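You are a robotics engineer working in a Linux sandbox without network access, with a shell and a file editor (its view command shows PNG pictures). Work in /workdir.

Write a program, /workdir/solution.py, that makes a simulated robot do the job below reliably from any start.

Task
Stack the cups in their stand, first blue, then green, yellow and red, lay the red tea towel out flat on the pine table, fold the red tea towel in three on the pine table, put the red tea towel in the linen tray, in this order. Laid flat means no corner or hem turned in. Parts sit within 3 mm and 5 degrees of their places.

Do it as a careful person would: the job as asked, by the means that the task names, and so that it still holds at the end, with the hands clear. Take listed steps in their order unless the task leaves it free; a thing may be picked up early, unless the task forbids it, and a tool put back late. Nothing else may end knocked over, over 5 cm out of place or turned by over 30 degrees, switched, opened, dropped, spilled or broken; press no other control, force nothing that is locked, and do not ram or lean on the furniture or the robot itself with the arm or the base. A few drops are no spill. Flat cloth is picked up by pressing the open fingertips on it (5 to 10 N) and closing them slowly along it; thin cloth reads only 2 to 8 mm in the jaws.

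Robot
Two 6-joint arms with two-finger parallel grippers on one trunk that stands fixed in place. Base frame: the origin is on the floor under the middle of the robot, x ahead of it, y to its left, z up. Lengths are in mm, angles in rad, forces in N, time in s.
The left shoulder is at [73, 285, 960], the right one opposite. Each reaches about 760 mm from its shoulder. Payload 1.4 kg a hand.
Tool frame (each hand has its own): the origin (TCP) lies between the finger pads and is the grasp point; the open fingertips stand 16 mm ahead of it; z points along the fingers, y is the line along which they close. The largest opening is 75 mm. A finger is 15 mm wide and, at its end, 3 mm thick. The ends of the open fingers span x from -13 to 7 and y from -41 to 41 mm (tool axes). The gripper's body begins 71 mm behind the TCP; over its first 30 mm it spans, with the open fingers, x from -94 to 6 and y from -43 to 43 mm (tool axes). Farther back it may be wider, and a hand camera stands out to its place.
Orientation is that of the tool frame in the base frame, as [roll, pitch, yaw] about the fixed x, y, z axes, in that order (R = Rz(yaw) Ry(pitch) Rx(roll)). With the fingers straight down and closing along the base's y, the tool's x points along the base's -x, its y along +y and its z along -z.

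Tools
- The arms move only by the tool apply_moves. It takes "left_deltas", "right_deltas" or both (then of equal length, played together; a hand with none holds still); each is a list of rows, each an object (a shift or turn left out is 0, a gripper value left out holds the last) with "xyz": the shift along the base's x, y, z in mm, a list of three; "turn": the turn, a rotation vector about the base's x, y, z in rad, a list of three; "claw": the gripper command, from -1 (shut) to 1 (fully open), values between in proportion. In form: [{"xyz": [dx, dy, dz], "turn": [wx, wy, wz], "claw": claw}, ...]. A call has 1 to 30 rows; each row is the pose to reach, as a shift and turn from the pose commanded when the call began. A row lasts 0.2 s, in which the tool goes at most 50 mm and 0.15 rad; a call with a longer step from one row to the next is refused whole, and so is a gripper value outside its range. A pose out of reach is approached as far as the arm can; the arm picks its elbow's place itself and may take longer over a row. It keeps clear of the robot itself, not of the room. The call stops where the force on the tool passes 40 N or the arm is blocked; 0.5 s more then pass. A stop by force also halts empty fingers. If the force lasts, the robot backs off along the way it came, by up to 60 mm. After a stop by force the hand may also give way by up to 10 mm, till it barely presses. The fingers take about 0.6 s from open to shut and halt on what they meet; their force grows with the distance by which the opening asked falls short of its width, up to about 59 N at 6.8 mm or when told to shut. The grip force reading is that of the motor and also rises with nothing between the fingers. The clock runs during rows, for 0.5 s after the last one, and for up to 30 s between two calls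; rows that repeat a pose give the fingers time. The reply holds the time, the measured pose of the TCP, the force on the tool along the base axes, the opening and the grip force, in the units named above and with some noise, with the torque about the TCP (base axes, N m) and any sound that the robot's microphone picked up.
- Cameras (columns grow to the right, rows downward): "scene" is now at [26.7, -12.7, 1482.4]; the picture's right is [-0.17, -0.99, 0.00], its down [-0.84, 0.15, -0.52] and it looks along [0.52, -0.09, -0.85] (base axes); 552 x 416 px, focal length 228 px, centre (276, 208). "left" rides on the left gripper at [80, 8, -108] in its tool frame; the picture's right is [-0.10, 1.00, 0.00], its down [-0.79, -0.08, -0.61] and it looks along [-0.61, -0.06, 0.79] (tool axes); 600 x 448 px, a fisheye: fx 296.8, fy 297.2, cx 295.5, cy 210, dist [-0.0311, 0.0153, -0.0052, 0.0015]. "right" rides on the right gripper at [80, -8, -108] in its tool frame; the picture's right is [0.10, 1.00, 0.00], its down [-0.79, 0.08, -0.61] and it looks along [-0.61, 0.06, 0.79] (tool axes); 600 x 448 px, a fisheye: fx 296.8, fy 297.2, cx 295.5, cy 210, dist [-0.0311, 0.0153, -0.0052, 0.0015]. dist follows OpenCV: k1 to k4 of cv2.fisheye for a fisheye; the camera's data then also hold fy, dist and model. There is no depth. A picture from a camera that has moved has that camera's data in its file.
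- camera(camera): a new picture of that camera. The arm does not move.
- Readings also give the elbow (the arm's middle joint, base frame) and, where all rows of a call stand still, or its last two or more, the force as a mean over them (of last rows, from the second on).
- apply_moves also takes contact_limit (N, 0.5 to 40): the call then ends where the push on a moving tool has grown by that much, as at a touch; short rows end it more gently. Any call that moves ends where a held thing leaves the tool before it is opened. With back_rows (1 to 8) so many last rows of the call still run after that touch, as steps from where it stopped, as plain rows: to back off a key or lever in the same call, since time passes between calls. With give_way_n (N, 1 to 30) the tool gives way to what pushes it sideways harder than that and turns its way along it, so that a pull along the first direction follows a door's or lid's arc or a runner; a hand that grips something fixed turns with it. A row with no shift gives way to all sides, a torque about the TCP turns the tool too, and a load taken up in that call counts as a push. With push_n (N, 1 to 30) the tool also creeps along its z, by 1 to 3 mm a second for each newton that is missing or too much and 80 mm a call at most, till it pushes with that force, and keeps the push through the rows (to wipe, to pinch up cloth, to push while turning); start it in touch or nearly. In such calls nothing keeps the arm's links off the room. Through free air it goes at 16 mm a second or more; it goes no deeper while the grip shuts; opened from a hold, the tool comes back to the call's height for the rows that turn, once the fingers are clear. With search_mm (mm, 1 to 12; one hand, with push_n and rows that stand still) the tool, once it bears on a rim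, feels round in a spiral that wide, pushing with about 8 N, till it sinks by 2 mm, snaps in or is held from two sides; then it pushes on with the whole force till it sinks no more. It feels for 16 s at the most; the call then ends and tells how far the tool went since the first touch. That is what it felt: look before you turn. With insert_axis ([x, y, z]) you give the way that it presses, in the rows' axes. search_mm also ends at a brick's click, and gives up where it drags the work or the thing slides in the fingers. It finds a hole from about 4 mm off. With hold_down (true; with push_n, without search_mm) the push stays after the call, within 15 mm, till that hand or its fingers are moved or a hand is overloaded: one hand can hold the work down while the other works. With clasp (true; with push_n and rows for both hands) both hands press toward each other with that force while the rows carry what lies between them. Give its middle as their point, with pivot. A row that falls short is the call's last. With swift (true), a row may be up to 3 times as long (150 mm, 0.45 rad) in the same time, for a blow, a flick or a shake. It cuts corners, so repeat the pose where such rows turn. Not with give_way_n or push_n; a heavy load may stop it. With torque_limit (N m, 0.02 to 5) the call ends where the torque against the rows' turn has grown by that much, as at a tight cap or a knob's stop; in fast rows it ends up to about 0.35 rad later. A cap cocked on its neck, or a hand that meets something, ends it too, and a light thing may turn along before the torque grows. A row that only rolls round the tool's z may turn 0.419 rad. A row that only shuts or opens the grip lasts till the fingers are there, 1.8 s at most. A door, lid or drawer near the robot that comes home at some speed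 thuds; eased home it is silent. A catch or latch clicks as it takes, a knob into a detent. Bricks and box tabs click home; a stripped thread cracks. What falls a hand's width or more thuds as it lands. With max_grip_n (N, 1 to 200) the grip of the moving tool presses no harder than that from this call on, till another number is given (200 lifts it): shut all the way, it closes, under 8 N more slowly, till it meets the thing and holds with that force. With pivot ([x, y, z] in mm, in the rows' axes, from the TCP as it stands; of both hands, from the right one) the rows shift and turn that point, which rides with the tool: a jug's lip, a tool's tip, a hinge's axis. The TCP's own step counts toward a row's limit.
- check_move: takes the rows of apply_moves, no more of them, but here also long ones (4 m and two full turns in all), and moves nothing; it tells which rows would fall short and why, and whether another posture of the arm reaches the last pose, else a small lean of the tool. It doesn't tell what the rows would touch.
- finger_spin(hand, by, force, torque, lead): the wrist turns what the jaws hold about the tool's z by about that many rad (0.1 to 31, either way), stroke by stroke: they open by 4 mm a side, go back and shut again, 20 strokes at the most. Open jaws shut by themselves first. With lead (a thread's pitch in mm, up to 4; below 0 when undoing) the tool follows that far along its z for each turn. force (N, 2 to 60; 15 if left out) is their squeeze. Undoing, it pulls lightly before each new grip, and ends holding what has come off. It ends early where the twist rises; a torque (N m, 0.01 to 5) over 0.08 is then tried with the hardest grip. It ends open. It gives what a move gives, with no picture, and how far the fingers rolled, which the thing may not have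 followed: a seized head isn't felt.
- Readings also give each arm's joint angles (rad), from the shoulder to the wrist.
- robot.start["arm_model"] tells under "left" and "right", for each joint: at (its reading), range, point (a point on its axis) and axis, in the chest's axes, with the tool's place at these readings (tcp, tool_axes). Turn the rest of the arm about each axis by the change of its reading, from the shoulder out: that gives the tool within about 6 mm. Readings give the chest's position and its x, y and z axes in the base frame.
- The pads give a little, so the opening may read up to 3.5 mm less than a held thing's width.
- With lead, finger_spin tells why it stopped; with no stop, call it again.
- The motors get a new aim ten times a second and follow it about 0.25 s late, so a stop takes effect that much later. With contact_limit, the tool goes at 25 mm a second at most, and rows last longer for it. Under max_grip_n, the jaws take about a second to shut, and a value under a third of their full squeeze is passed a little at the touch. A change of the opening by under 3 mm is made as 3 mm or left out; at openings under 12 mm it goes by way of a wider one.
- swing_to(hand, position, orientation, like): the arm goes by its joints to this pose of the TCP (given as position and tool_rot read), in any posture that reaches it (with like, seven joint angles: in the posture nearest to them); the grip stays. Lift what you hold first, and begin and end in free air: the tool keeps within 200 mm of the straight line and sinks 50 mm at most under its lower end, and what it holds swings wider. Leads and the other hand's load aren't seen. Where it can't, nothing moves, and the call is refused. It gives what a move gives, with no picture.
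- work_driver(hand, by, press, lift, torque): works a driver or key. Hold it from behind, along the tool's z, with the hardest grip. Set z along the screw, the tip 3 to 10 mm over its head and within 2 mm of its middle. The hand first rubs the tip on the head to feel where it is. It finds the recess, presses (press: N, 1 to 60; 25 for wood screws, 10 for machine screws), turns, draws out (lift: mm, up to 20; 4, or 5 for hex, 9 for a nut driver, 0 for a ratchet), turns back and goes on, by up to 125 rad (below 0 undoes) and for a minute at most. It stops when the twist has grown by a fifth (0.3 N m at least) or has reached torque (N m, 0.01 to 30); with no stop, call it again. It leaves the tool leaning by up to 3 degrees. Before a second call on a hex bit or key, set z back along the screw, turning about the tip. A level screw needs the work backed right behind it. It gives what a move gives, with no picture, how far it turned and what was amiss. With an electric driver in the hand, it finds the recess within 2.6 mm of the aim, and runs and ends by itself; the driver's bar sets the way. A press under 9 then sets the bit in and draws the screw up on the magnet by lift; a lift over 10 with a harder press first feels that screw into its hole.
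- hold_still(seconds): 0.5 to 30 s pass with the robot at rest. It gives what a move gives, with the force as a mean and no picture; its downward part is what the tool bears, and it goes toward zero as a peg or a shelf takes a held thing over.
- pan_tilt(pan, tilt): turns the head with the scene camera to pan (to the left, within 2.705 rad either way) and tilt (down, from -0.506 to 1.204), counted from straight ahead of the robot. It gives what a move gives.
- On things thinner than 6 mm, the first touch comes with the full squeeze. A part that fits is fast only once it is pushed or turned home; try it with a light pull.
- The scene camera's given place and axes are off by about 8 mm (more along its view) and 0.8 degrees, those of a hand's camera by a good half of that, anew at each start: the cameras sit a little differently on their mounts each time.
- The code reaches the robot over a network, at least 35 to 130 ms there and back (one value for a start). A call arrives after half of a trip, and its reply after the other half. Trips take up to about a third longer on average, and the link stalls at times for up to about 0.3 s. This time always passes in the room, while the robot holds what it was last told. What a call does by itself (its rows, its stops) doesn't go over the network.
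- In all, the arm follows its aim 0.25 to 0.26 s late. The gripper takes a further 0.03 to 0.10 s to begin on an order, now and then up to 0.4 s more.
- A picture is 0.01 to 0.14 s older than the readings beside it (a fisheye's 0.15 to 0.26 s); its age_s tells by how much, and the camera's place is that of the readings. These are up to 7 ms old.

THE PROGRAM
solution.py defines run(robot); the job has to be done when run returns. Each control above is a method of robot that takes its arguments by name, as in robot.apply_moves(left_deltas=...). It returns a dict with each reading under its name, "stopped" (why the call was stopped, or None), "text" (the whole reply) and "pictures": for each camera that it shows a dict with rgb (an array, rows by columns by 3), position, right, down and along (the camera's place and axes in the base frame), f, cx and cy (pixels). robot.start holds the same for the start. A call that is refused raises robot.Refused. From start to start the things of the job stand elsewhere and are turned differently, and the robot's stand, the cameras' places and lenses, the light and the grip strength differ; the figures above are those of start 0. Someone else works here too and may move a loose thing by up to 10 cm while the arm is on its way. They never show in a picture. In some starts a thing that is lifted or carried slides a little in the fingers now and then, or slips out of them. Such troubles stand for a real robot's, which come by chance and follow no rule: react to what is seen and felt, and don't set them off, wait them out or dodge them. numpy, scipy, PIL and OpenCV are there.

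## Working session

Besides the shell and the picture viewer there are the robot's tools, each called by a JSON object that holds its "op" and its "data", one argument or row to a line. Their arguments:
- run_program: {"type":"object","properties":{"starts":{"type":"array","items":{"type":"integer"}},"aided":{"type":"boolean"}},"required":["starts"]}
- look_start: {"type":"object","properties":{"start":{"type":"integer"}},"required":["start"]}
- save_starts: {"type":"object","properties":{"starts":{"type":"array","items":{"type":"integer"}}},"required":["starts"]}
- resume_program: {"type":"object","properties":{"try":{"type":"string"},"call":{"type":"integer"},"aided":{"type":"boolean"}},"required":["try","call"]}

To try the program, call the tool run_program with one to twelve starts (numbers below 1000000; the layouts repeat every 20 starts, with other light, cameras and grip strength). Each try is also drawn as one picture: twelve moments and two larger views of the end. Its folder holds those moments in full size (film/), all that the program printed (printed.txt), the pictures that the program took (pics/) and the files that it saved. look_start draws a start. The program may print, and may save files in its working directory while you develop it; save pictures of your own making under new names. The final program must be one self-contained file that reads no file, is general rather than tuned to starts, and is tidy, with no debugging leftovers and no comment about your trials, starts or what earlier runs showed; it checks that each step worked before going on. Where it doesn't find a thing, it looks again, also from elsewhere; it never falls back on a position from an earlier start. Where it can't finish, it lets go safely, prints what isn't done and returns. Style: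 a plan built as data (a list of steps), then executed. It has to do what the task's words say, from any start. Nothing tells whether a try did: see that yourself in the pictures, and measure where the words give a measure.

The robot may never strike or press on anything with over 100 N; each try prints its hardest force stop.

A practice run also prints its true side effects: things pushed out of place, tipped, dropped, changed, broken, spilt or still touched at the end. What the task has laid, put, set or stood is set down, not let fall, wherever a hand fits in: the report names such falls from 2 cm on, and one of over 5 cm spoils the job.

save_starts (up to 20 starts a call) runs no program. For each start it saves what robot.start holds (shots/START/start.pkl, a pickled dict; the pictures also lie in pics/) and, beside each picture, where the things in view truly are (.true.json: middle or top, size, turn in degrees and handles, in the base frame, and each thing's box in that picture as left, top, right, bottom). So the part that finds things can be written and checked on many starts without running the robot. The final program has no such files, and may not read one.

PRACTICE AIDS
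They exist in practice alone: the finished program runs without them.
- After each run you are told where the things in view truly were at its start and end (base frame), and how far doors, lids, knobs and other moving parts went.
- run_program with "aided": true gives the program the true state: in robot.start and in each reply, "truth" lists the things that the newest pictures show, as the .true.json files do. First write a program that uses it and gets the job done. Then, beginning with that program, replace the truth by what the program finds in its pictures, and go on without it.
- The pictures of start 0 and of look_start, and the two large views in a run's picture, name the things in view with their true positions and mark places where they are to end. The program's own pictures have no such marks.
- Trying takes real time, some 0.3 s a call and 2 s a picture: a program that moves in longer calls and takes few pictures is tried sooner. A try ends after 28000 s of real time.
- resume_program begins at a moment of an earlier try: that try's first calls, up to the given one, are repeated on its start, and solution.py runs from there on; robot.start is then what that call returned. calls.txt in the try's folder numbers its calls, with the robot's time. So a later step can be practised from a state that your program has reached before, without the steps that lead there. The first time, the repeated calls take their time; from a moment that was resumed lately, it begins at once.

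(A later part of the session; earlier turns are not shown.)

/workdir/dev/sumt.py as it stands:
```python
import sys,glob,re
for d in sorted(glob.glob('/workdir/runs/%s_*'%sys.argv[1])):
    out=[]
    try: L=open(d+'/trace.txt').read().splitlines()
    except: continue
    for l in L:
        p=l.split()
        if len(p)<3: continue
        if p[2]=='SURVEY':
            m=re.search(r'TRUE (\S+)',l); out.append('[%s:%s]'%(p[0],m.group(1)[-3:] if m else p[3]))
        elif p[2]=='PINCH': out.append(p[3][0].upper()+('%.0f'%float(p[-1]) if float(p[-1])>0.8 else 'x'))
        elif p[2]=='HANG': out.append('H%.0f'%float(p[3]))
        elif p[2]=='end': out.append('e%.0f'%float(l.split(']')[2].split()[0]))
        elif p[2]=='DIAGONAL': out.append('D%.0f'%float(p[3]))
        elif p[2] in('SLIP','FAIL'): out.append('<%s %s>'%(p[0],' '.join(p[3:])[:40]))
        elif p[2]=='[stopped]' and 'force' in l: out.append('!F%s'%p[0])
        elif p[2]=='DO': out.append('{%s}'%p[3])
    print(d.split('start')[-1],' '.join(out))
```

```bash
cd /workdir && ls && python3 dev/sumt.py 048 2>&1 | head -150
```

```text
__pycache__
dev
pics
runs
shots
solution.py
src
src_bak_030
src_bak_031
src_bak_032
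src_bak_039
src_bak_040
src_bak_041
src_bak_042
src_bak_048
start0
view
152 <168 the right hand was stopped on its way> [317:.22] {crown} L3 [329:.28] R2 [339:.31] L2 D465 [358:.46] e244 {toward} L2 R2 H246 [379:.67] e278 {away} L2 R3 H218 [398:.00] [399:.00] L2 R2 [425:.36] [426:.36] L4 [443:.34]
181 <32 the blue cup is not where it was> [222:.19] {crown} L4 [234:.24] R2 [244:.21] L3 D433 [262:.45] e261 {toward} <265 the towel is not where it was> [269:.45] e262 {toward} L3 R2 H212 [288:.25] {crown} L4 [300:.16] R5 [310:.08] <310 the left hand has no room to pinch> [317:.10] {crown} L4 [329:.26] R3 [339:.26] L3 D388 [357:.25] R4 D417 [374:.52] e246 {toward} L2 R2 H196 [393:.55] e238 {away} Lx R2 L2 H216 [427:.93] e235 {toward} L2 R2 H156 [448:.46] e0 {crown} L2 [460:.18] R2 [470:.24] L3 D469 [489:.48] e283 {toward} L2 R2 H221 [507:.62] e259 {crown} L3 [519:.21] R4 [529:.13] L4 <536 the right hand cannot reach [ 632. -111.> [539:.20] {crown} L7 [551:.23] R3 [561:.25] L2 D431 [579:.46] e243 {toward} L2 R5 H196 [598:.47] e265 {away} <601 the towel is not where it was> [605:.47] e264 {away} L3 R2 H332
182 <36 the right hand was stopped on its way> [204:.19] {crown} L4 [216:.29] R3 [226:.29] L2 D458 [245:.37] e241 {toward} <248 the towel is not where it was> [252:.37] e241 {toward} L2 R2 H209 [272:.63] e262 {away} L2 R2 H232 [293:.94] e285 {mend} [309:.98] e282 {mend} [325:.98] e286 {mend} [341:.99] e278 {mend} [357:.98] e283 {toward} L2 R2 H222 [375:.56] e281 {away} L2 R2 H204 [394:.94] {mend} [403:.95] {mend} [412:.99] {mend} [428:.98] {mend} [444:.98] [445:.98] L2 R2 [471:.37] [472:.37] L4 [489:.33]
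184 <60 the right hand was stopped on its way> <87 the blue cup is not where it was> [265:.20] {crown} L4 [277:.21] R3 [287:.22] L2 D354 [304:.16] R2 D378 [322:.23] L3 D386 <337 no two opposite corners were found> [344:.14] {crown} L8 [356:.20] R3 [366:.20] L2 D389 [384:.25] R3 D361 [401:.17] L2 D381 <416 no two opposite corners were found> [423:.15] {crown} L7 [435:.18] R3 [445:.20] L3 D362 [462:.28] R3 D493 [482:.42] e253 {toward} Lx R6 Lx L2 H184 [522:.60] e275 {away} L2 R3 H216 [541:.96] e267 {mend} [550:.98] e268 {mend} [566:.98] e272 {mend} [575:.98] e269 {mend} [591:.98] e271 {toward} L3 R2 H207 [609:.52] e261 {away} L2 R2 H209 [629:.94] e269 {mend} [638:.98] e266 {mend} [647:.97] e266 {mend} [656:.97] e265 {mend} <658 the left hand has no room to wipe> [662:.97] e265 {toward} L3 R3 H213 [681:.59] {crown} L2 [693:.18] R3 [703:.13] L6 D315 [720:.28] R2 D410 [737:.42] e226 {toward} L3 R3 H185 [759:.41] e239 {away} L2 R2 H200 [782:.89] e236 {toward} L2 R9 <799 the towel slipped> [806:.33] {crown} L3 [818:.27] R2 [828:.26] L3 D464 [847:.38] e198 {toward} L2 R3 H201 [873:.64] e243 {away} L2 R2 H194 [893:.95] e272 {mend} <895 time limit>
185 [181:.24] {crown} L4 [193:.20] R7 [203:.09] <203 the left hand has no room to pinch> [210:.11] {crown} L6 [222:.19] R3 [232:.16] L4 <249 the towel slipped> [256:.21] {crown} L3 [268:.17] R3 [278:.10] <280 the left hand has no room to pinch> [290:.15] {crown} L6 [302:.21] R2 [312:.20] L4 D304 [330:.25] R2 D410 [347:.44] e185 {toward} L2 R2 H207 [373:.49] e0 {crown} Lx L2 [393:.16] R4 [403:.15] L5 D278 [421:.14] R2 D348 [439:.25] L4 D408 [456:.53] e261 {toward} L2 R3 H225 [475:.62] e276 {away} L4 R4 H225 [495:.91] e277 {toward} L2 R2 H238 [514:.56] e258 {away} L4 R2 H220 [534:.96] e287 {mend} [550:.98] e282 {mend} !F563 !F564 [567:.95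] e286 {toward} L2 R3 H239 [586:.59] e269 {away} L2 R2 H223 [606:.95] {mend} [622:.98] {mend} [638:.98] {mend} [654:.99] {mend} [670:.98] {crown} L2 [682:.19] R6 [692:.25] L2 D381 [711:.36] R2 D437 [729:.43] e0 {crown} Lx L4 [751:.23] R3 [761:.26] L4 D348 [778:.23] R2 D391 [796:.24] L2 D417 [813:.57] e0 {crown} L2 [825:.28] <831 time limit>
186 [182:.23] {crown} L4 [194:.31] R2 [205:.20] L2 D496 [225:.45] e262 {toward} L2 R2 H218 [244:.57] e200 {away} L2 R2 H148 <267 the towel slipped> [274:.29] {crown} L2 [286:.30] R3 [296:.22] L3 D463 [315:.49] e241 {toward} L2 R2 H212 [335:.65] e253 {crown} L2 [347:.21] R3 [358:.13] L3 D324 [376:.25] R3 D468 [395:.39] e220 {toward} L3 R3 H178 [417:.58] e257 {away} L2 R3 H190 [436:.97] e271 {mend} [452:.97] e272 {mend} [468:.98] e271 {mend} [477:.98] e271 {mend} [493:.99] e271 {toward} L3 R2 H226 [512:.63] e250 {away} L2 R2 H208 [532:.97] e283 {mend} [541:.99] e281 {mend} [550:.99] e284 {mend} [559:.98] e282 {mend} <561 the right hand has no room to wipe> [565:.98] e284 {toward} L3 R2 H228 [584:.61] {crown} L2 [596:.17] R3 [607:.15] L3 D260 [625:.16] R5 <632 the left hand cannot reach [630. 157. 95> [638:.28] {crown} L3 [650:.18] R3 [661:.13] !F666 L3 <669 the right hand cannot reach [631. -51. 9> [672:.15] {crown} L4 [684:.20] R3 [695:.25] L3 D417 [712:.45] e274 {toward} L2 R2 H235 [731:.54] e213 {away} L2 R3 H169 [754:.88] e276 {toward} L2 R2 H226 [773:.52] e248 {away} L2 R2 H193 [792:.97] e288 {mend} [808:.98] e288 {mend} <820 time limit>
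187 <195 the red cup has slipped in the fingers> <273 the red cup is not where it was> <296 the red cup is not where it was> <319 the red cup is not where it was> [341:.18] Lx L7 <445 the red cup is not where it was> [505:.18] {crown} <505 the fingers do not catch the towel> [508:.18] {crown} L8 [520:.23] R2 [530:.23] L3 D489 [550:.44] e230 {toward} <553 the towel is not where it was> [557:.44] e230 {toward} L2 R2 <574 the towel slipped> [581:.21] {crown} L4 [593:.24] R2 [603:.22] L3 D351 [620:.22] R4 D366 [637:.24] L3 D407 [654:.47] e0 {crown} L2 [666:.36] R3 [676:.25] L4 D414 [693:.46] e0 {crown} L2 [705:.41] R2 [715:.26] L3 D468 [734:.54] e222 {toward} <737 the towel is not where it was> [741:.54] e224 {toward} L2 R3 H209 [767:.48] e0 {crown} L2 [779:.20] R3 [789:.11] L3 <806 the towel slipped> [813:.24] {crown} L4 [825:.25] R4 [835:.17] L3 D378 [853:.31] R2 D485 [873:.50] e244 {toward} L2 R2 H195 [892:.70] e278 {away} L2 R7 H225 [912:.99] [913:.99] L2 R2 [939:.37] [940:.37] L4 [958:.33]
188 [219:.19] {crown} L5 [231:.20] R3 [241:.18] L3 D415 [258:.36] e0 {crown} L2 [270:.25] R4 [280:.19] L3 D353 [297:.23] R2 D466 [316:.47] e258 {toward} L4 R2 H211 [335:.61] e278 {away} L2 R3 H217 [354:.98] e286 {mend} <356 the left hand has no room to wipe> [360:.98] [361:.98] L2 R2 [387:.36] [388:.36] L4 [406:.32]
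190 [187:.18] {crown} L4 [199:.20] R4 [209:.17] L2 D339 [226:.35] R2 D494 [246:.54] e261 {toward} L2 R2 H209 [265:.66] e275 {away} L2 R3 H220 [285:.00] [286:.00] L2 R2 [312:.36] [313:.36] L4 [330:.26] [348:.29] {crown} L2 [360:.27] R4 [370:.19] L2 D411 [387:.53] e0 {crown} L3 [399:.24] R2 [409:.34] L3 D490 [429:.51] e249 {toward} L2 R3 H213 [448:.65] e281 {away} L3 R2 H217 [467:.99] [468:.99] L2 R2 [494:.37] [495:.37] L4 [512:.30] [530:.32] {crown} L2 [542:.23] R3 [552:.27] L3 D337 [569:.29] R2 D383 [587:.34] L3 D484 [607:.44] e246 {toward} L2 R3 H197 [625:.53] e200 {away} L2 R2 H147 [645:.75] {crown} L2 [657:.22] R4 [667:.21] L4 D349 [684:.28] R8 D373 [702:.32] L4 D464 [721:.53] e273 {toward} L2 R2 H224 [740:.73] e280 {away} L2 R2 H232 [760:.98] e277 {mend} [769:.98] [770:.98] L2 R2 [796:.36] [797:.36] L4 [814:.34]
193 [177:.20] {crown} L3 [189:.22] R4 [199:.40] L2 D495 [219:.40] e244 {toward} L2 R5 H218 [238:.56] e281 {away} L2 R2 H224 [258:.96] e264 {mend} <260 the left hand has no room to wipe> [264:.96] e262 {toward} L2 R2 H211 [283:.56] e281 {away} L3 R2 H226 [303:.96] e272 {mend} <305 the left hand has no room to wipe> [309:.96] {crown} L2 [321:.23] R4 [331:.15] L2 D342 [349:.34] R2 D461 [368:.39] e252 {toward} Lx R3 L2 H194 [399:.48] e259 {away} L2 R2 H228 [420:.95] e270 {mend} <422 the left hand has no room to wipe> [426:.95] e270 {toward} L2 R2 H212 [445:.45] e244 {away} L4 R2 H176 [464:.76] {crown} L2 [476:.24] R5 [486:.12] L2 D239 [507:.23] R2 D334 [524:.26] L3 D409 [541:.45] e0 {crown} L2 [553:.26] R5 [563:.23] L4 D377 [581:.27] R2 D355 [598:.19] L2 D356 <612 no two opposite corners were found> [619:.15] {crown} L2 [631:.38] R2 [641:.18] L3 D381 [659:.26] R2 D439 [677:.45] e228 {toward} L2 R3 H183 [699:.31] {crown} L2 [711:.16] R2 [722:.22] L2 D441 [740:.43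] e222 {toward} L2 R3 H166 [760:.40] e0 {crown} L3 [772:.18] R3 [783:.12] L3 <790 the right hand cannot reach [678. -19. 9> <797 time limit>
197 [178:.21] {crown} L3 [190:.26] R2 [200:.25] L3 D493 [220:.34] e0 {crown} L3 [232:.27] R3 [242:.16] L4 D356 [260:.17] R3 D389 [278:.19] L3 D460 [297:.40] e265 {toward} L2 R3 H212 [316:.60] e282 {away} L2 R2 H241 [336:.95] e260 {mend} [345:.97] e266 {mend} <354 the left hand has no room to wipe> [358:.93] e240 {toward} L2 R3 <378 the towel slipped> [385:.24] {crown} L4 [397:.36] R2 [407:.32] L2 D436 [425:.62] e0 {crown} L2 [437:.27] R2 [447:.27] L3 D414 [464:.43] e260 {toward} L2 R2 <475 the towel slipped> [485:.25] {crown} L3 [497:.27] R3 [507:.26] L3 D487 [527:.39] e0 {crown} L3 [539:.29] R2 [549:.29] L3 D495 [569:.54] e268 {toward} L3 R2 H226 [588:.59] e283 {away} L2 R2 H232 [608:.98] [609:.98] L3 R2 [635:.36] [636:.36] {crown} L2 [648:.26] R3 [658:.22] L3 D486 [678:.38] e196 {toward} L2 R3 H208 [702:.36] e234 {away} <705 the towel is not where it was> [709:.36] e234 {away} L2 R4 H320 [733:.50] {crown} L2 [745:.25] R2 [755:.20] L2 D413 [772:.32] e0 {crown} L2 <780 the towel slipped> [784:.29] {crown} L3 [796:.28] R2 [806:.19] L2 D354 [823:.31] <825 time limit>
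199 [173:.23] {crown} L4 [185:.25] Rx Rx Rx Rx [229:.25] L2 [239:.37] R2 [253:.25] L2 D402 [270:.48] e242 {toward} L2 R3 H193 [289:.49] e266 {away} L2 R2 H238 [310:.96] e289 {mend} <310 the right hand has no room to pinch> [311:.96] e289 {toward} L2 R2 H219 [329:.51] e275 {away} L2 R2 H221 [349:.96] e284 {mend} <351 the right hand has no room to wipe> [355:.96] {crown} L2 [367:.26] R3 [377:.25] L3 D442 [395:.46] e259 {toward} L2 R3 H218 [414:.48] e196 {away} L2 R2 H134 [439:.87] e282 {toward} L2 Rx R2 H215 [470:.28] {crown} L3 [482:.28] R3 [492:.22] L3 D439 [510:.40] e0 {crown} L2 [522:.34] R3 [532:.22] L2 D487 [552:.37] e240 {toward} L2 R2 H192 [571:.57] e284 {away} L2 R2 H232 [591:.97] [592:.97] L2 R2 [616:.36] [617:.36] L4 [634:.34]
```

```bash
cd /workdir && wc -l src/* && cat src/i_pinching.py
```

```text
   149 src/a_geometry.py
   172 src/b_view.py
   239 src/c_calibration.py
   534 src/d_things.py
   128 src/e_room.py
   175 src/f_motion.py
   187 src/g_worker.py
   443 src/h_cups.py
   247 src/i_pinching.py
   101 src/j_outline.py
   456 src/k_towel.py
    55 src/l_plan.py
  2886 total


# ---------------------------------------------------------------- handling cloth

SIDE = {"left": 1, "right": -1}
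FINGER_END = np.array([2.0, 0.0, 16.0])
TOUCH_Z = TABLE_Z + 6
JOINT_STIFFNESS = 1000 * np.array([80.0, 80.0, 80.0, 10.0, 10.0, 10.0])
HELD_OPENING, WIPE_OPENING = 0.8, 14.0
POSTURES = sorted((0.8 * toe ** 2 + lean ** 2, toe, lean)
                  for toe, lean in product(deg(np.arange(-96, 97, 6)), deg(np.arange(-24, 118, 3))))
PINCH_POSTURES = [(cost, toe, lean) for cost, toe, lean in POSTURES if abs(toe) < deg(55) and lean < deg(64)]


class Spot(NamedTuple):
    """A place for the fingertips. They close across the heading yaw, give or take the play;
    tilt swings them ahead of the robot."""
    point: np.ndarray
    yaw: float = 0.0
    tilt: float = 0.0
    play: float = np.pi

    def at(self, height):
        return self._replace(point=at_height(self.point, TOUCH_Z + height))

    def by(self, shift):
        return self._replace(point=self.point + shift)


def abreast(middle, span, yaw=0.0, toe=0.0, turn=0.0):
    """Spots for both hands side by side, facing yaw; each hand toes in, and both turn, by the angles given."""
    across = heading(yaw + np.pi / 2)
    return {hand: Spot(middle + SIDE[hand] * span / 2 * across, yaw + turn - SIDE[hand] * toe) for hand in HANDS}


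def elbow_room(hand, spots):
    """The way to the other hand, and how far this one may reach out along it."""
    if OTHER[hand] not in spots:
        return UP, np.inf
    gap = level(spots[OTHER[hand]].point - spots[hand].point)
    own, other = (hand_points(50.0) @ tool(spots[name].yaw).T @ unit(gap) for name in (hand, OTHER[hand]))
    return unit(gap), (length(gap) + own.max() + other.min()) / 2 - 9


class Pincher:
    """Takes hold of cloth and moves it."""

    def __init__(self, worker):
        self.worker, self.rig, self.arms = worker, worker.rig, worker.arms
        self.spots, self.holders = {}, set()
        self.heights = None

    def mind_room(self):
        self.heights = self.worker.room.heights({"towel"}, 8.0)
        self.heights[self.heights <= BOARD_TOP] = TABLE_Z - 8

    def posture(self, hand, spots, postures=POSTURES, margin=0.07):
        """Joint angles that put the fingertips on the hand's spot: as upright and as true to its heading
        as the room, the other hand and an easy bend of the elbow allow. None if there are none."""
        point, yaw, tilt, play = spots[hand]
        way, room = elbow_room(hand, spots)
        joining = self.holders == {OTHER[hand]}
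        points, least, best = np.vstack([hand_points(50.0), FINGER_END]), np.inf, None
        for cost, toe, lean in (posture for posture in postures if abs(posture[1]) < play):
            if cost > least:
                break
            axes = rot([0, -tilt, 0]) @ tool(yaw + toe, lean)
            pose = point - axes @ FINGER_END + 5 * abs(np.sin(lean)) * UP, axes
            q = self.arms[hand].solve(pose)
            cost += 4 * max(EASY_ELBOW - q[2], 0) ** 2
            if joining and cost < least:
                cost += 0.03 * max(10 - arm_gap(hand, q, self.arms[OTHER[hand]].goal), 0)
            if (cost < least and joint_margin(q) > margin and ((carried(pose, points) - point) @ way).max() < room
                    and self.worker.fits(hand, pose, self.heights, points, 2.0, margin)):
                least, best = cost, q
        return best

    def can_pinch(self, hand, spots):
        return self.posture(hand, {**self.spots, **spots}, PINCH_POSTURES) is not None

    def on_floor(self, spot):
        return spot.at(self.worker.room.floor(spot.point) - TABLE_Z)

    def fingertips(self, hand):
        return carried(self.arms[hand].pose, FINGER_END)

    def joints(self, hand):
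        """Joint angles for the hand's spot, or for one a little above it."""
        for rise in (0, 10, 20, 45):
            q = self.posture(hand, {**self.spots, hand: self.spots[hand].by(rise * UP)})
            if q is not None:
                return q
        raise Slip("the %s hand cannot reach %s" % (hand, np.round(self.spots[hand].point)))

    def glide(self, *stages, step=22.0, opening=None, free=True):
        """Takes the fingertips along straight lines through the stages, each a spot for every hand."""
        tracks, before = {hand: [self.arms[hand].goal] for hand in stages[0]}, dict(self.spots)
        try:
            for stage in stages:
                parts = int(max(length(spot.point - self.spots[hand].point) for hand, spot in stage.items()) / 45) + 1
                first = dict(self.spots)
                for share in np.linspace(0, 1, parts + 1)[1:]:
                    self.spots.update({hand: Spot(*(a + share * (b - a) for a, b in zip(first[hand], spot)))
                                       for hand, spot in stage.items()})
                    goals = {hand: self.joints(hand) for hand in stage}
                    rows = max(max(length(forward(hand, q)[0] - forward(hand, tracks[hand][-1])[0]) / step,
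                                   np.abs(q - tracks[hand][-1]).max() / (0.006 * step)) for hand, q in goals.items())
                    for hand, q in goals.items():
                        tracks[hand] += list(np.linspace(tracks[hand][-1], q, max(round(rows), 1) + 1)[1:])
        except Slip:
            self.spots = before
            raise
        claws = None if opening is None else {hand: [claw_for(opening)] for hand in tracks}
        done = self.rig.follow({hand: track[1:] for hand, track in tracks.items()}, claws, free)
        if not done:
            self.spots.update({hand: self.spots[hand]._replace(point=self.fingertips(hand)) for hand in tracks})
        return done

    def carry(self, *stages, step=20.0):
        """A glide during which the cloth has to stay in the fingers."""
        for _ in range(3):
            done = self.glide(*stages, step=step, free=False)
            if self.holding(self.holders) != self.holders:
                break
            if done:
                return
            hand = min(stages[0])
            stages = stages[np.argmin([length(stage[hand].point - self.spots[hand].point) for stage in stages]):]
        raise Slip("the towel slipped")

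    def moved(self, hands, shift):
        return {hand: self.spots[hand].by(shift) for hand in hands}

    def hover(self, spots):
        """Brings the open hands to where their fingers point at the spots from a little way off."""
        self.spots.update({hand: spot.by(10 * UP) for hand, spot in spots.items()})
        poses = {hand: self.arms[hand].pose_at(self.joints(hand)) for hand in spots}
        poses = {hand: shifted(pose, 10 * UP - 85 * pose[1][:, 2]) for hand, pose in poses.items()}
        self.spots.update({hand: spots[hand]._replace(point=carried(pose, FINGER_END)) for hand, pose in poses.items()})
        self.rig.follow({hand: self.worker.route(hand, pose) for hand, pose in poses.items()}, {hand: [1.0] for hand in spots})

    def bear(self, hand, force, shifts):
        """Joint aims that take the goal through the shifts and press the fingertips down without
        letting them slide."""
        arm = self.arms[hand]
        track = [arm.solve(shifted(arm.pose_at(arm.goal), shift)) for shift in shifts]
        arm.goal = track[-1]
        give = jacobian(hand, arm.goal)[:3].T @ -UP / JOINT_STIFFNESS
        return [aim + part * give for aim, part in zip(arm.aims(track)[0], np.broadcast_to(force, len(track)))]

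    def press(self, hands, force):
        """Presses the fingertips down on their spots, going deeper till the table is felt."""
        for hand in hands:
            self.arms[hand].goal = self.joints(hand)
        done = self.rig.send({hand: self.bear(hand, force * np.linspace(0, 1, 4), np.zeros((4, 3))) for hand in hands})
        for _ in range(3):
            hands = [hand for hand in hands if self.arms[hand].force[2] < 0.55 * force]
            if not done or not hands:
                break
            done = self.rig.send({hand: self.bear(hand, force, [-3.5 * UP]) for hand in hands})
        return done

    def stroke(self, shifts, force, *openings):
        """Moves the pressing fingertips along the cloth, a row for each opening."""
        shares = np.linspace(0, 1, len(openings) + 1)[1:, None]
        self.spots.update({hand: self.spots[hand].by(shift) for hand, shift in shifts.items()})
        return self.rig.send({hand: self.bear(hand, force, shares * shift) for hand, shift in shifts.items()},
                             {hand: [claw_for(opening) for opening in openings] for hand in shifts})

    def work_fingers(self, hands, *openings):
        return self.rig.call([{hand: (self.arms[hand].aim, claw_for(opening)) for hand in hands} for opening in openings], {})

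    def pinch(self, spots, opening, force, feeds=None):
        """Presses the fingertips on the cloth, shuts them and lifts them a little. While it shuts,
        a hand moves along its feed, so that one finger leaves the cloth under it where it is."""
        self.glide({hand: spot.by(55 * UP) for hand, spot in spots.items()}, opening=opening)
        pressed = self.glide({hand: spot.by(8 * UP) for hand, spot in spots.items()}, step=13.0, free=False)
        self.spots.update(spots)
        pressed = self.press(spots, force if pressed else force / 2)
        trace("pressed", *[err(self.rig, hand) for hand in spots])
        if not (pressed and feeds and self.stroke({hand: feeds[hand] * opening / 2 for hand in spots}, force, 0.0, 0.0)):
            self.work_fingers(spots, 0.0)
        trace("pinched", *[err(self.rig, hand) for hand in spots])
        for _ in range(2):
            if self.glide({hand: self.spots[hand].at(30) for hand in spots}, step=12.0, free=False):
                break
        self.holders |= self.holding(spots)
        for hand in spots: trace("PINCH", hand, opening, force, bool(feeds), "roll %.0f lean %.0f elbow %.2f" % (np.degrees(self.arms[hand].q[5]), np.degrees(np.arccos(-self.arms[hand].pose[1][2, 2])), self.arms[hand].q[2]), self.arms[hand].opening)

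    def holding(self, hands):
        return {hand for hand in hands if self.arms[hand].opening > HELD_OPENING}

    def rise(self, hands):
        self.holders -= set(hands)
        with suppress(Slip):
            self.glide(self.moved(hands, 25 * UP), self.moved(hands, 90 * UP), step=18.0, free=False)

    def let_go(self, hands, opening=40.0):
        self.work_fingers(hands, opening / 2, opening)
        self.rise(hands)

    def smooth_out(self, ways, opening, force):
        """Lets go with the fingertips on the table, so that the outer finger draws the pleat out."""
        self.spots.update({hand: self.on_floor(self.spots[hand]) for hand in ways})
        self.press(ways, force)
        trace("smooth", *[err(self.rig, hand) for hand in ways])
        openings = np.linspace(0, opening, 5)
        if not self.stroke({hand: way * opening / 2 for hand, way in ways.items()}, force, *openings[1:]):
            self.work_fingers(ways, opening)
        trace("smoothed", *[err(self.rig, hand) for hand in ways])
        self.rise(ways)

    def wipe(self, hand, spot, shift, force, opening=WIPE_OPENING):
        """Draws the cloth along with the fingertips."""
        spot = self.on_floor(spot)
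        if not (self.can_pinch(hand, {hand: spot}) and self.can_pinch(hand, {hand: spot.by(shift)})):
            raise Slip("the %s hand has no room to wipe" % hand)
        self.glide({hand: spot.by(45 * UP)}, opening=opening)
        self.glide({hand: spot.by(8 * UP)}, step=13.0, free=False)
        self.spots[hand] = spot
        if self.press([hand], force):
            trace("wipe", err(self.rig, hand))
            self.stroke({hand: shift}, force, *[opening] * int(length(shift) / 8 + 2))
        trace("wiped", shift, err(self.rig, hand))
        self.rise([hand])

    def shake(self):
        """Shakes the hanging cloth out."""
        self.rig.call([{hand: (shifted(self.arms[hand].aim, -drop * UP), None) for hand in self.holders}
                       for drop in (120, 120, 0, 0) * 4], {"swift": True})

    def park(self, hands=HANDS):
        self.spots = {hand: spot for hand, spot in self.spots.items() if hand not in hands}
        self.worker.park(hands)

    def span(self):
        return length(self.spots["left"].point - self.spots["right"].point)

    def stretch(self, most):
        """Parts the hands till the cloth between them pulls; returns how far apart they then are."""
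        while True:
            across = unit(self.spots["left"].point - self.spots["right"].point)
            apart = length(self.fingertips("left") - self.fingertips("right"))
            trace("stretch", self.span(), apart, self.arms["left"].opening, self.arms["right"].opening)
            if self.span() - apart > 14 or self.span() > most:
                return apart
            self.carry({hand: self.spots[hand].by(13 * SIDE[hand] * across) for hand in HANDS}, step=14.0)
```

```bash
cd /workdir && cat src/j_outline.py && sed -n 1,260p src/k_towel.py
```

```text
# ---------------------------------------------------------------- the towel as it lies

TOWEL_HALF = np.array([225.0, 150.0])
CLOTH_Z, PLAN_STEP, BORDER_STEP, CORNER_ROUNDING = TABLE_Z + 2, 2.0, 3.0, 5.0


class Flaw(NamedTuple):
    """A place on a rectangle's rim, the nearest point of the towel's border, and the gap between them."""
    place: np.ndarray
    border: np.ndarray
    gap: float


def disc(radius):
    size = 2 * int(round(radius / PLAN_STEP)) + 1
    return cv2.getStructuringElement(cv2.MORPH_ELLIPSE, (size, size))


class Outline:
    """The towel from above, as one picture shows it. size is the share of its full area that it covers."""

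    def __init__(self, view, area, hidden=()):
        self.grid = area.grid(PLAN_STEP)
        seen = view.look(clear_of(view, hidden), self.grid) > 0.99
        red = blur(view.look(redness(view).astype(np.float32), self.grid), 0.7) * seen
        red = red > np.clip(0.27 * np.percentile(red, 99), 0.09, 0.22)
        solid = cv2.morphologyEx(red.astype(np.uint8), cv2.MORPH_OPEN, disc(2))
        self.mask = largest(cv2.morphologyEx(solid, cv2.MORPH_CLOSE, disc(12)))
        self.size = self.mask.sum() * PLAN_STEP ** 2 / (4 * TOWEL_HALF.prod())
        self.points = self.grid[self.mask]
        self.border = self.trace_border() if self.size > 0.004 else None

    def trace_border(self):
        cells = max(cv2.findContours(self.mask.astype(np.uint8), cv2.RETR_EXTERNAL, cv2.CHAIN_APPROX_NONE)[0], key=len)[:, 0]
        points = ndimage.gaussian_filter1d(self.grid[cells[:, 1], cells[:, 0]], 1.0, 0, mode="wrap")
        way = np.r_[0, np.cumsum(length(np.diff(points, axis=0)))]
        return np.array([np.interp(np.arange(0, way[-1], BORDER_STEP), way, values) for values in points.T]).T

    def extreme(self, way, near=None, reach=50.0):
        """The point of the border that lies farthest along a way, of those near a point; or None."""
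        border = self.border if near is None else self.border[length(level(self.border - near)) < reach]
        if not len(border):
            return None
        depth = border @ way
        return border[depth > depth.max() - 1.5].mean(0)

    def peaks(self, way):
        """The points of the border that stand out along a way, the farthest first."""
        depth = self.border @ way
        tops = np.flatnonzero(depth == ndimage.maximum_filter1d(depth, 21, mode="wrap"))
        return self.border[tops[np.argsort(-depth[tops])]]

    def around(self, point, radius=60.0):
        return self.points[length(level(self.points - point)) < radius]

    def angle(self, tip, radius=60.0):
        """The angle that the cloth fills round a point of the border."""
        return 2 * len(self.around(tip, radius)) * (PLAN_STEP / radius) ** 2

    def inmost(self):
        """Points of the towel, those deepest within its outline first."""
        depth = ndimage.distance_transform_edt(self.mask)[::6, ::6]
        return self.grid[::6, ::6][depth > 0][np.argsort(-depth[depth > 0])]

    def rectangle(self):
        """The smallest rectangle round the towel, its x along the side that points ahead."""
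        centre, sides, angle = cv2.minAreaRect(self.border[:, :2].astype(np.float32))
        quarters = int(round(angle / 90))
        return Slab(np.array(centre), deg(angle - 90 * quarters), np.roll(sides, quarters) / 2 + PLAN_STEP / 2, CLOTH_Z)

    def packet(self):
        """That rectangle with its y along the long side, to the left or toward the robot."""
        fitted = self.rectangle()
        return fitted if fitted.half[1] > fitted.half[0] else Slab(fitted.centre, fitted.yaw + np.pi / 2, fitted.half[::-1], CLOTH_Z)

    def shortfall(self, half):
        """How far the border is from a packet of the given size, where it is so most."""
        fitted = self.packet()
        rim = Slab(fitted.centre, fitted.yaw, half, CLOTH_Z)
        gaps = cdist(rim.world(rim.rim(4.0, 0.0)[0]), self.border)
        return float(max(gaps.min(1).max(), gaps.min(0).max()))

    def fitted(self, half):
        """The rectangle of about the given size that most of the border follows."""
        def slab(x):
            return Slab(x[:2], x[2] / 200, half - x[3], CLOTH_Z)

        rough = self.rectangle()
        return slab(least_squares(lambda x: np.r_[slab(x).outside(self.border), 3 * (x[3] - 3)],
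                                  np.r_[rough.centre, 200 * rough.yaw, 3.0], loss="cauchy", f_scale=2.0, max_nfev=25).x)

    def flaw(self, half):
        """Where the border stays farthest from that rectangle, whose corners a picture shows rounded."""
        fitted = self.fitted(half)
        rim = fitted.rim(4.0, 0.0)[0]
        gaps = cdist(fitted.world(rim), self.border)
        excess = gaps.min(1) - np.maximum(CORNER_ROUNDING - length(fitted.half - np.abs(rim)) / 2, 0)
        worst = excess.argmax()
        return Flaw(fitted.world(rim[worst]), self.border[gaps[worst].argmin()], float(max(excess[worst], gaps.min(0).max())))


# ---------------------------------------------------------------- spreading, folding and putting away the towel

TOWEL_LENGTH, TOWEL_WIDTH = 2 * TOWEL_HALF
PACKET_HALF = TOWEL_HALF / [3, 1]
HANG_Z, NEAREST_X, CROWN_YAW = TOUCH_Z + 490, 240.0, deg(20)
PINCH_OPENING, PINCH_FORCE, SMOOTH_FORCE = 46.0, 9.0, 4.0
HEM_INSET, HEM_LENGTHS, BLUNTEST, LEAST_DIAGONAL = 10.0, (180.0, 315.0), deg(158), 400.0
FLAW, MENDS, MOST_TRIES, PATIENCE = 9.5, 4, 60, 3600.0
CREASE_INSET, RIB_OPENING, RIB_AHEAD, DRAW_FORCE = 30.0, 75.0, 14.0, 6.0
CREASE_PATH = [(150, 140)], [(102, 94), (68, 62)], [(29, 20), (19, 8)]


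@dataclass
class Corner:
    """A corner of the towel's outline, the way out of it, and where and how to pinch beside it.
    A pinch that makes a crease keeps to its heading, and can only move inward, along or across it."""
    tip: np.ndarray
    outward: np.ndarray
    inset: np.ndarray
    yaw: float
    feed: np.ndarray = None
    inward: np.ndarray = None
    angle: float = np.pi / 2

    def spot(self, depth):
        if self.inward is None:
            return Spot(self.tip + self.inset - depth * self.outward, self.yaw)
        return Spot(self.tip + self.inset + depth * self.inward, self.yaw, play=deg(13))


class Launderer:
    """Works on the towel in the lane between the tray and the stand, its length pointing ahead."""

    def __init__(self, worker):
        self.worker, self.rig, self.hands = worker, worker.rig, Pincher(worker)
        self.near = self.middle = None
        self.doubted = False

    @property
    def room(self):
        return self.worker.room

    def find_lane(self):
        """The table's near edge, and the middle of a lane that keeps off the tray and the stand."""
        room = self.room
        self.hands.mind_room()
        self.near = room.table.centre[0] - TABLE_HALF[0] + 4
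        heights, middles = room.heights({"towel"}, 0.0), np.arange(-200.0, 250.0, 4.0)
        things = (heights > TABLE_Z + 3) & (room.table.outside(room.grid) < -5) & (room.grid[..., 0] > MOUNT_FRONT)
        gaps = np.abs(room.grid[things][:, 1] - middles[:, None]) - TOWEL_HALF[1]
        tall = gaps[:, heights[things] > TRAY_TOP].min(1, initial=np.inf)
        cost = 4 * np.maximum(26 - gaps.min(1), 0) + 3 * np.maximum(45 - tall, 0) + np.maximum(105 - tall, 0)
        self.middle = middles[(cost + 0.1 * np.abs(middles)).argmin()]

    def place(self, ahead, left, height):
        """A point given from the middle of the lane's near end."""
        return np.array([self.near + ahead, self.middle + left, TOUCH_Z + height])

    def in_lane(self, span, *path):
        """Stages for both hands in the lane, from pairs of x and height."""
        return [abreast(self.place(x - self.near, 0, height), span) for x, height in path]

    def outline(self, view, area):
        outline = Outline(view, area, [cup.world(CUP_HULL) for colour, cup in self.room.all_cups().items() if colour == "red"])
        return None if outline.border is None else outline

    def survey(self, whole=True):
        """The towel as the scene camera sees it; with whole, the things round it are found anew too."""
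        table, view = self.room.table, self.rig.look("scene")
        if whole:
            self.worker.follow_stock(view)
            self.find_lane()
        outline = self.outline(view, Slab(table.centre, table.yaw, table.half + 30, CLOTH_Z))
        if outline is None:
            raise Failure("the towel is not to be seen")
        self.room.heap[:] = 0
        self.room.heap[self.room.cells(outline.points)] = 70 if outline.size < 0.35 else 35
        trace("SURVEY", outline.size, 2 * outline.rectangle().half, outline.flaw(TOWEL_HALF).gap, outline.shortfall(PACKET_HALF), "lane", self.middle, truth_text())
        return outline

    def sharpen(self, hand, corner, doubt):
        """Measures a corner anew with a hand's camera; False if it is not within the doubt of its place."""
        outline = self.outline(self.rig.look(hand), Slab(corner.tip[:2], 0.0, np.full(2, doubt + 50), CLOTH_Z))
        tip = outline and outline.extreme(corner.outward, corner.tip, doubt + 25)
        trace("sharpen", hand, corner.tip, None if tip is None else tip - corner.tip)
        if tip is None or length(tip - corner.tip) > doubt:
            return False
        corner.tip, corner.angle = tip, outline.angle(tip, 14.0)
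        return True

    def spots_for(self, corners, deeper=0.0):
        """Where to pinch beside the corners: a little farther in, if a hand has no room there."""
        spots = {hand: self.hands.on_floor(corner.spot(deeper)) for hand, corner in corners.items()}
        for hand, corner in corners.items():
            for depth in deeper + np.array([0, 8, 16, 28, 42]):
                spots[hand] = self.hands.on_floor(corner.spot(depth))
                if self.hands.can_pinch(hand, spots):
                    break
            else:
                raise Slip("the %s hand has no room to pinch" % hand)
        return spots

    def take(self, corners, opening=PINCH_OPENING, force=PINCH_FORCE):
        """Pinches the towel beside the corners, one for each hand; a miss is tried again farther in.
        Where a hand's camera does not bear a corner out, the scene camera is asked once more."""
        missing = corners
        for tries in range(4):
            self.hands.hover(self.spots_for(missing))
            agreed = [self.sharpen(hand, corner, 25.0) for hand, corner in missing.items()]
            if not tries:
                self.doubted = not (all(agreed) or self.doubted)
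                if self.doubted:
                    raise Slip("the towel is not where it was")
            feeds = {hand: corner.feed for hand, corner in missing.items() if corner.feed is not None}
            self.hands.pinch(self.spots_for(missing, 4.0 * tries), opening + 6 * tries, force + tries, feeds)
            missing = {hand: corner for hand, corner in corners.items() if hand not in self.hands.holders}
            if not missing:
                return
            self.hands.let_go(missing)
        raise Slip("the fingers do not catch the towel")

    def end_corners(self, outline, facing):
        """The corners of the side that faces a heading, for both hands; None if it is no short hem."""
        one, way = outline.extreme(heading(facing - deg(45))), heading(facing + deg(45))
        others = [peak for peak in outline.peaks(way)
                  if HEM_LENGTHS[0] < length(peak - one) < HEM_LENGTHS[1] and outline.angle(peak) < BLUNTEST]
        trace("end", np.degrees(facing), one, *(others or [one])[:1], length((others or [one])[0] - one), np.degrees([outline.angle(tip) for tip in [one] + others[:1]]))
        if not others or outline.angle(one) > BLUNTEST:
            return None
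        tips = sorted((one, outline.extreme(way, others[0], 20.0)), key=lambda tip: -tip[1])
        across = unit(tips[0] - tips[1])
        yaw = wrap(bearing(across) - np.pi / 2)
        body = -heading(yaw) * np.sign(np.cos(yaw - facing))
        return {hand: Corner(tip, unit(SIDE[hand] * across - body), HEM_INSET * body - 24 * SIDE[hand] * across, yaw,
                             -SIDE[hand] * across) for hand, tip in zip(HANDS, tips)}

    def put_down(self):
        """Lays whatever the hands still hold in the lane, and takes them away."""
        hands = self.hands
        holders = hands.holding(hands.holders)
        idle = [hand for hand in hands.spots if hand not in holders]
        if idle:
            hands.let_go(idle)
            hands.park(idle)
        if holders and max(hands.spots[hand].point[2] for hand in holders) > TOUCH_Z + 60:
            for point in (170, 0, 400), (170, 0, 200), (230, 0, 35):
                stage = abreast(self.place(*point), 200.0 * (len(holders) - 1))
                with suppress(Slip):
                    hands.glide({hand: stage[hand] for hand in holders}, free=False)
        if holders:
            hands.let_go(holders)
        hands.park()

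    def take_anywhere(self, hand, outline):
        """Pinches the towel where it lies thickest, if possible well away from the tray's rim."""
        hands = self.hands
        points = sorted(outline.inmost(), key=lambda point: abs(self.room.tray.outside(point)) < 60)
        spots = (hands.on_floor(Spot(point, -SIDE[hand] * deg(30))) for point in points)
        spot = first(spot for spot in spots if hands.can_pinch(hand, {hand: spot}))
        for opening in (50.0, 65.0, 75.0) if spot else ():
            hands.hover({hand: spot})
            hands.pinch({hand: spot}, opening, 3.0 if outline.size < 0.3 else PINCH_FORCE)
            if hands.holders:
                return
            hands.let_go([hand])
        raise Slip("the fingers do not catch the towel")

    def shift_aside(self):
        """Lifts the heap and piles it up again on the free spot that is farthest to the left."""
        hands, room = self.hands, self.room
        outline = self.survey()
        spots = room.table.grid(10.0, 110.0).reshape(-1, 3)
        spots = spots[(room.heights({"towel"}, 100.0)[room.cells(spots)] <= TABLE_Z) & (spots[:, 0] < 540)]
        if not len(spots):
            raise Failure("there is no room to put the towel aside")
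        spot = Spot(spots[(spots[:, 1] - 0.1 * np.abs(spots[:, 0] - self.near - 200)).argmax()])
        try:
            self.take_anywhere("left", outline)
            hands.carry({"left": hands.spots["left"].at(330)}, {"left": spot.at(360)}, {"left": spot.at(45)})
            hands.let_go(["left"])
        finally:
            self.put_down()
        self.worker.search()

    def trail(self, holder, hang=480, last=190):
        """Trails the hanging towel over the table so that its lowest corner is left lying free;
        returns the way in which that tail points."""
        side = SIDE[holder]
        start, end = self.place(75, -20 - side * 85, hang), self.place(380, 25 + side * 95, last)
        self.hands.carry({holder: Spot(self.place(170, 0, hang + 40))}, {holder: Spot(start + 30 * UP)}, step=26.0)
        self.hands.carry({holder: Spot(start)}, {holder: Spot(end)})
        return unit(level(start - end))

    def take_tail(self, hand, way):
        outline = self.survey(whole=False)
        tip = outline.extreme(way)
        outward = unit(tip - outline.around(tip, 70.0).mean(0))
        self.doubted = True
        self.take({hand: Corner(tip, outward, -20 * outward, bearing(-outward))})

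    def release(self, hand):
        self.hands.let_go([hand])
        self.hands.park([hand])

    def hand_over(self, giver):
        """Lets the towel hang from the other hand alone."""
        side = SIDE[giver]
        self.hands.carry({giver: Spot(self.place(160, side * 140, 350)), OTHER[giver]: Spot(self.place(160, -side * 50, 500))})
        self.release(giver)

    def take_corner(self, outline):
        """Gets a corner into the right hand, for the lowest point of a hanging towel is one."""
        self.take_anywhere("left", outline)
        way = self.trail("left", 370, 70)
        self.release("left")
        try:
            self.take_tail("right", way)
        except Slip:
            self.put_down()
            self.take_tail("left", way)
            self.take_tail("right", self.trail("left"))
            self.hand_over("left")

    def take_diagonal(self):
        """Gets the corner opposite to the right hand's into the other hand; returns their span."""
        for holder in ("right", "left", "right"):
            self.take_tail(OTHER[holder], self.trail(holder))
            self.hands.carry(abreast(self.place(220, 60, 400), 380, 0.0, deg(20)))
            span = self.hands.stretch(505)
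            trace("DIAGONAL", span, truth_text())
            trace("peek", self.rig.look("scene"))
            if span > LEAST_DIAGONAL:
                return span
            self.hand_over(holder)
            self.hands.shake()
        raise Slip("no two opposite corners were found")

    def lay_crown(self, outline):
        """Lays the towel down from two opposite corners. It then lies doubled along its diagonal,
        as a rule with a short hem free on the right."""
        self.take_corner(outline)
        span = self.take_diagonal()
        end = self.place(min(205, 425 - self.near), -125, 14) + span / 2 * heading(CROWN_YAW + np.pi / 2)
        stages = [abreast(end + ahead * heading(CROWN_YAW) + height * UP, span, CROWN_YAW, deg(20))
                  for ahead, height in ((285, 300), (260, 235), (0, 0))]
        x, y, _ = stages[-1]["left"].point
        stages[-1]["left"].point[:] = max(x, self.near + 45), y - max(self.near + 45 - x, 0) / 4, TRAY_TOP + 25
        self.hands.carry(*stages)
        self.hands.let_go(HANDS)

    def hang(self, x):
        """Lifts the towel clear of the table by the held hem, and draws that taut; returns its span."""
        span = min(self.hands.span(), 240.0)
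        middle = (self.hands.spots["left"].point + self.hands.spots["right"].point) / 2
        self.hands.carry(*self.in_lane(span - 12, ((middle[0] + self.near + 250) / 2, 250), (x, HANG_Z - TOUCH_Z)), step=26.0)
        span = self.hands.stretch(320) + 2
        trace("HANG", span)
        trace("peek", self.rig.look("scene"))
```

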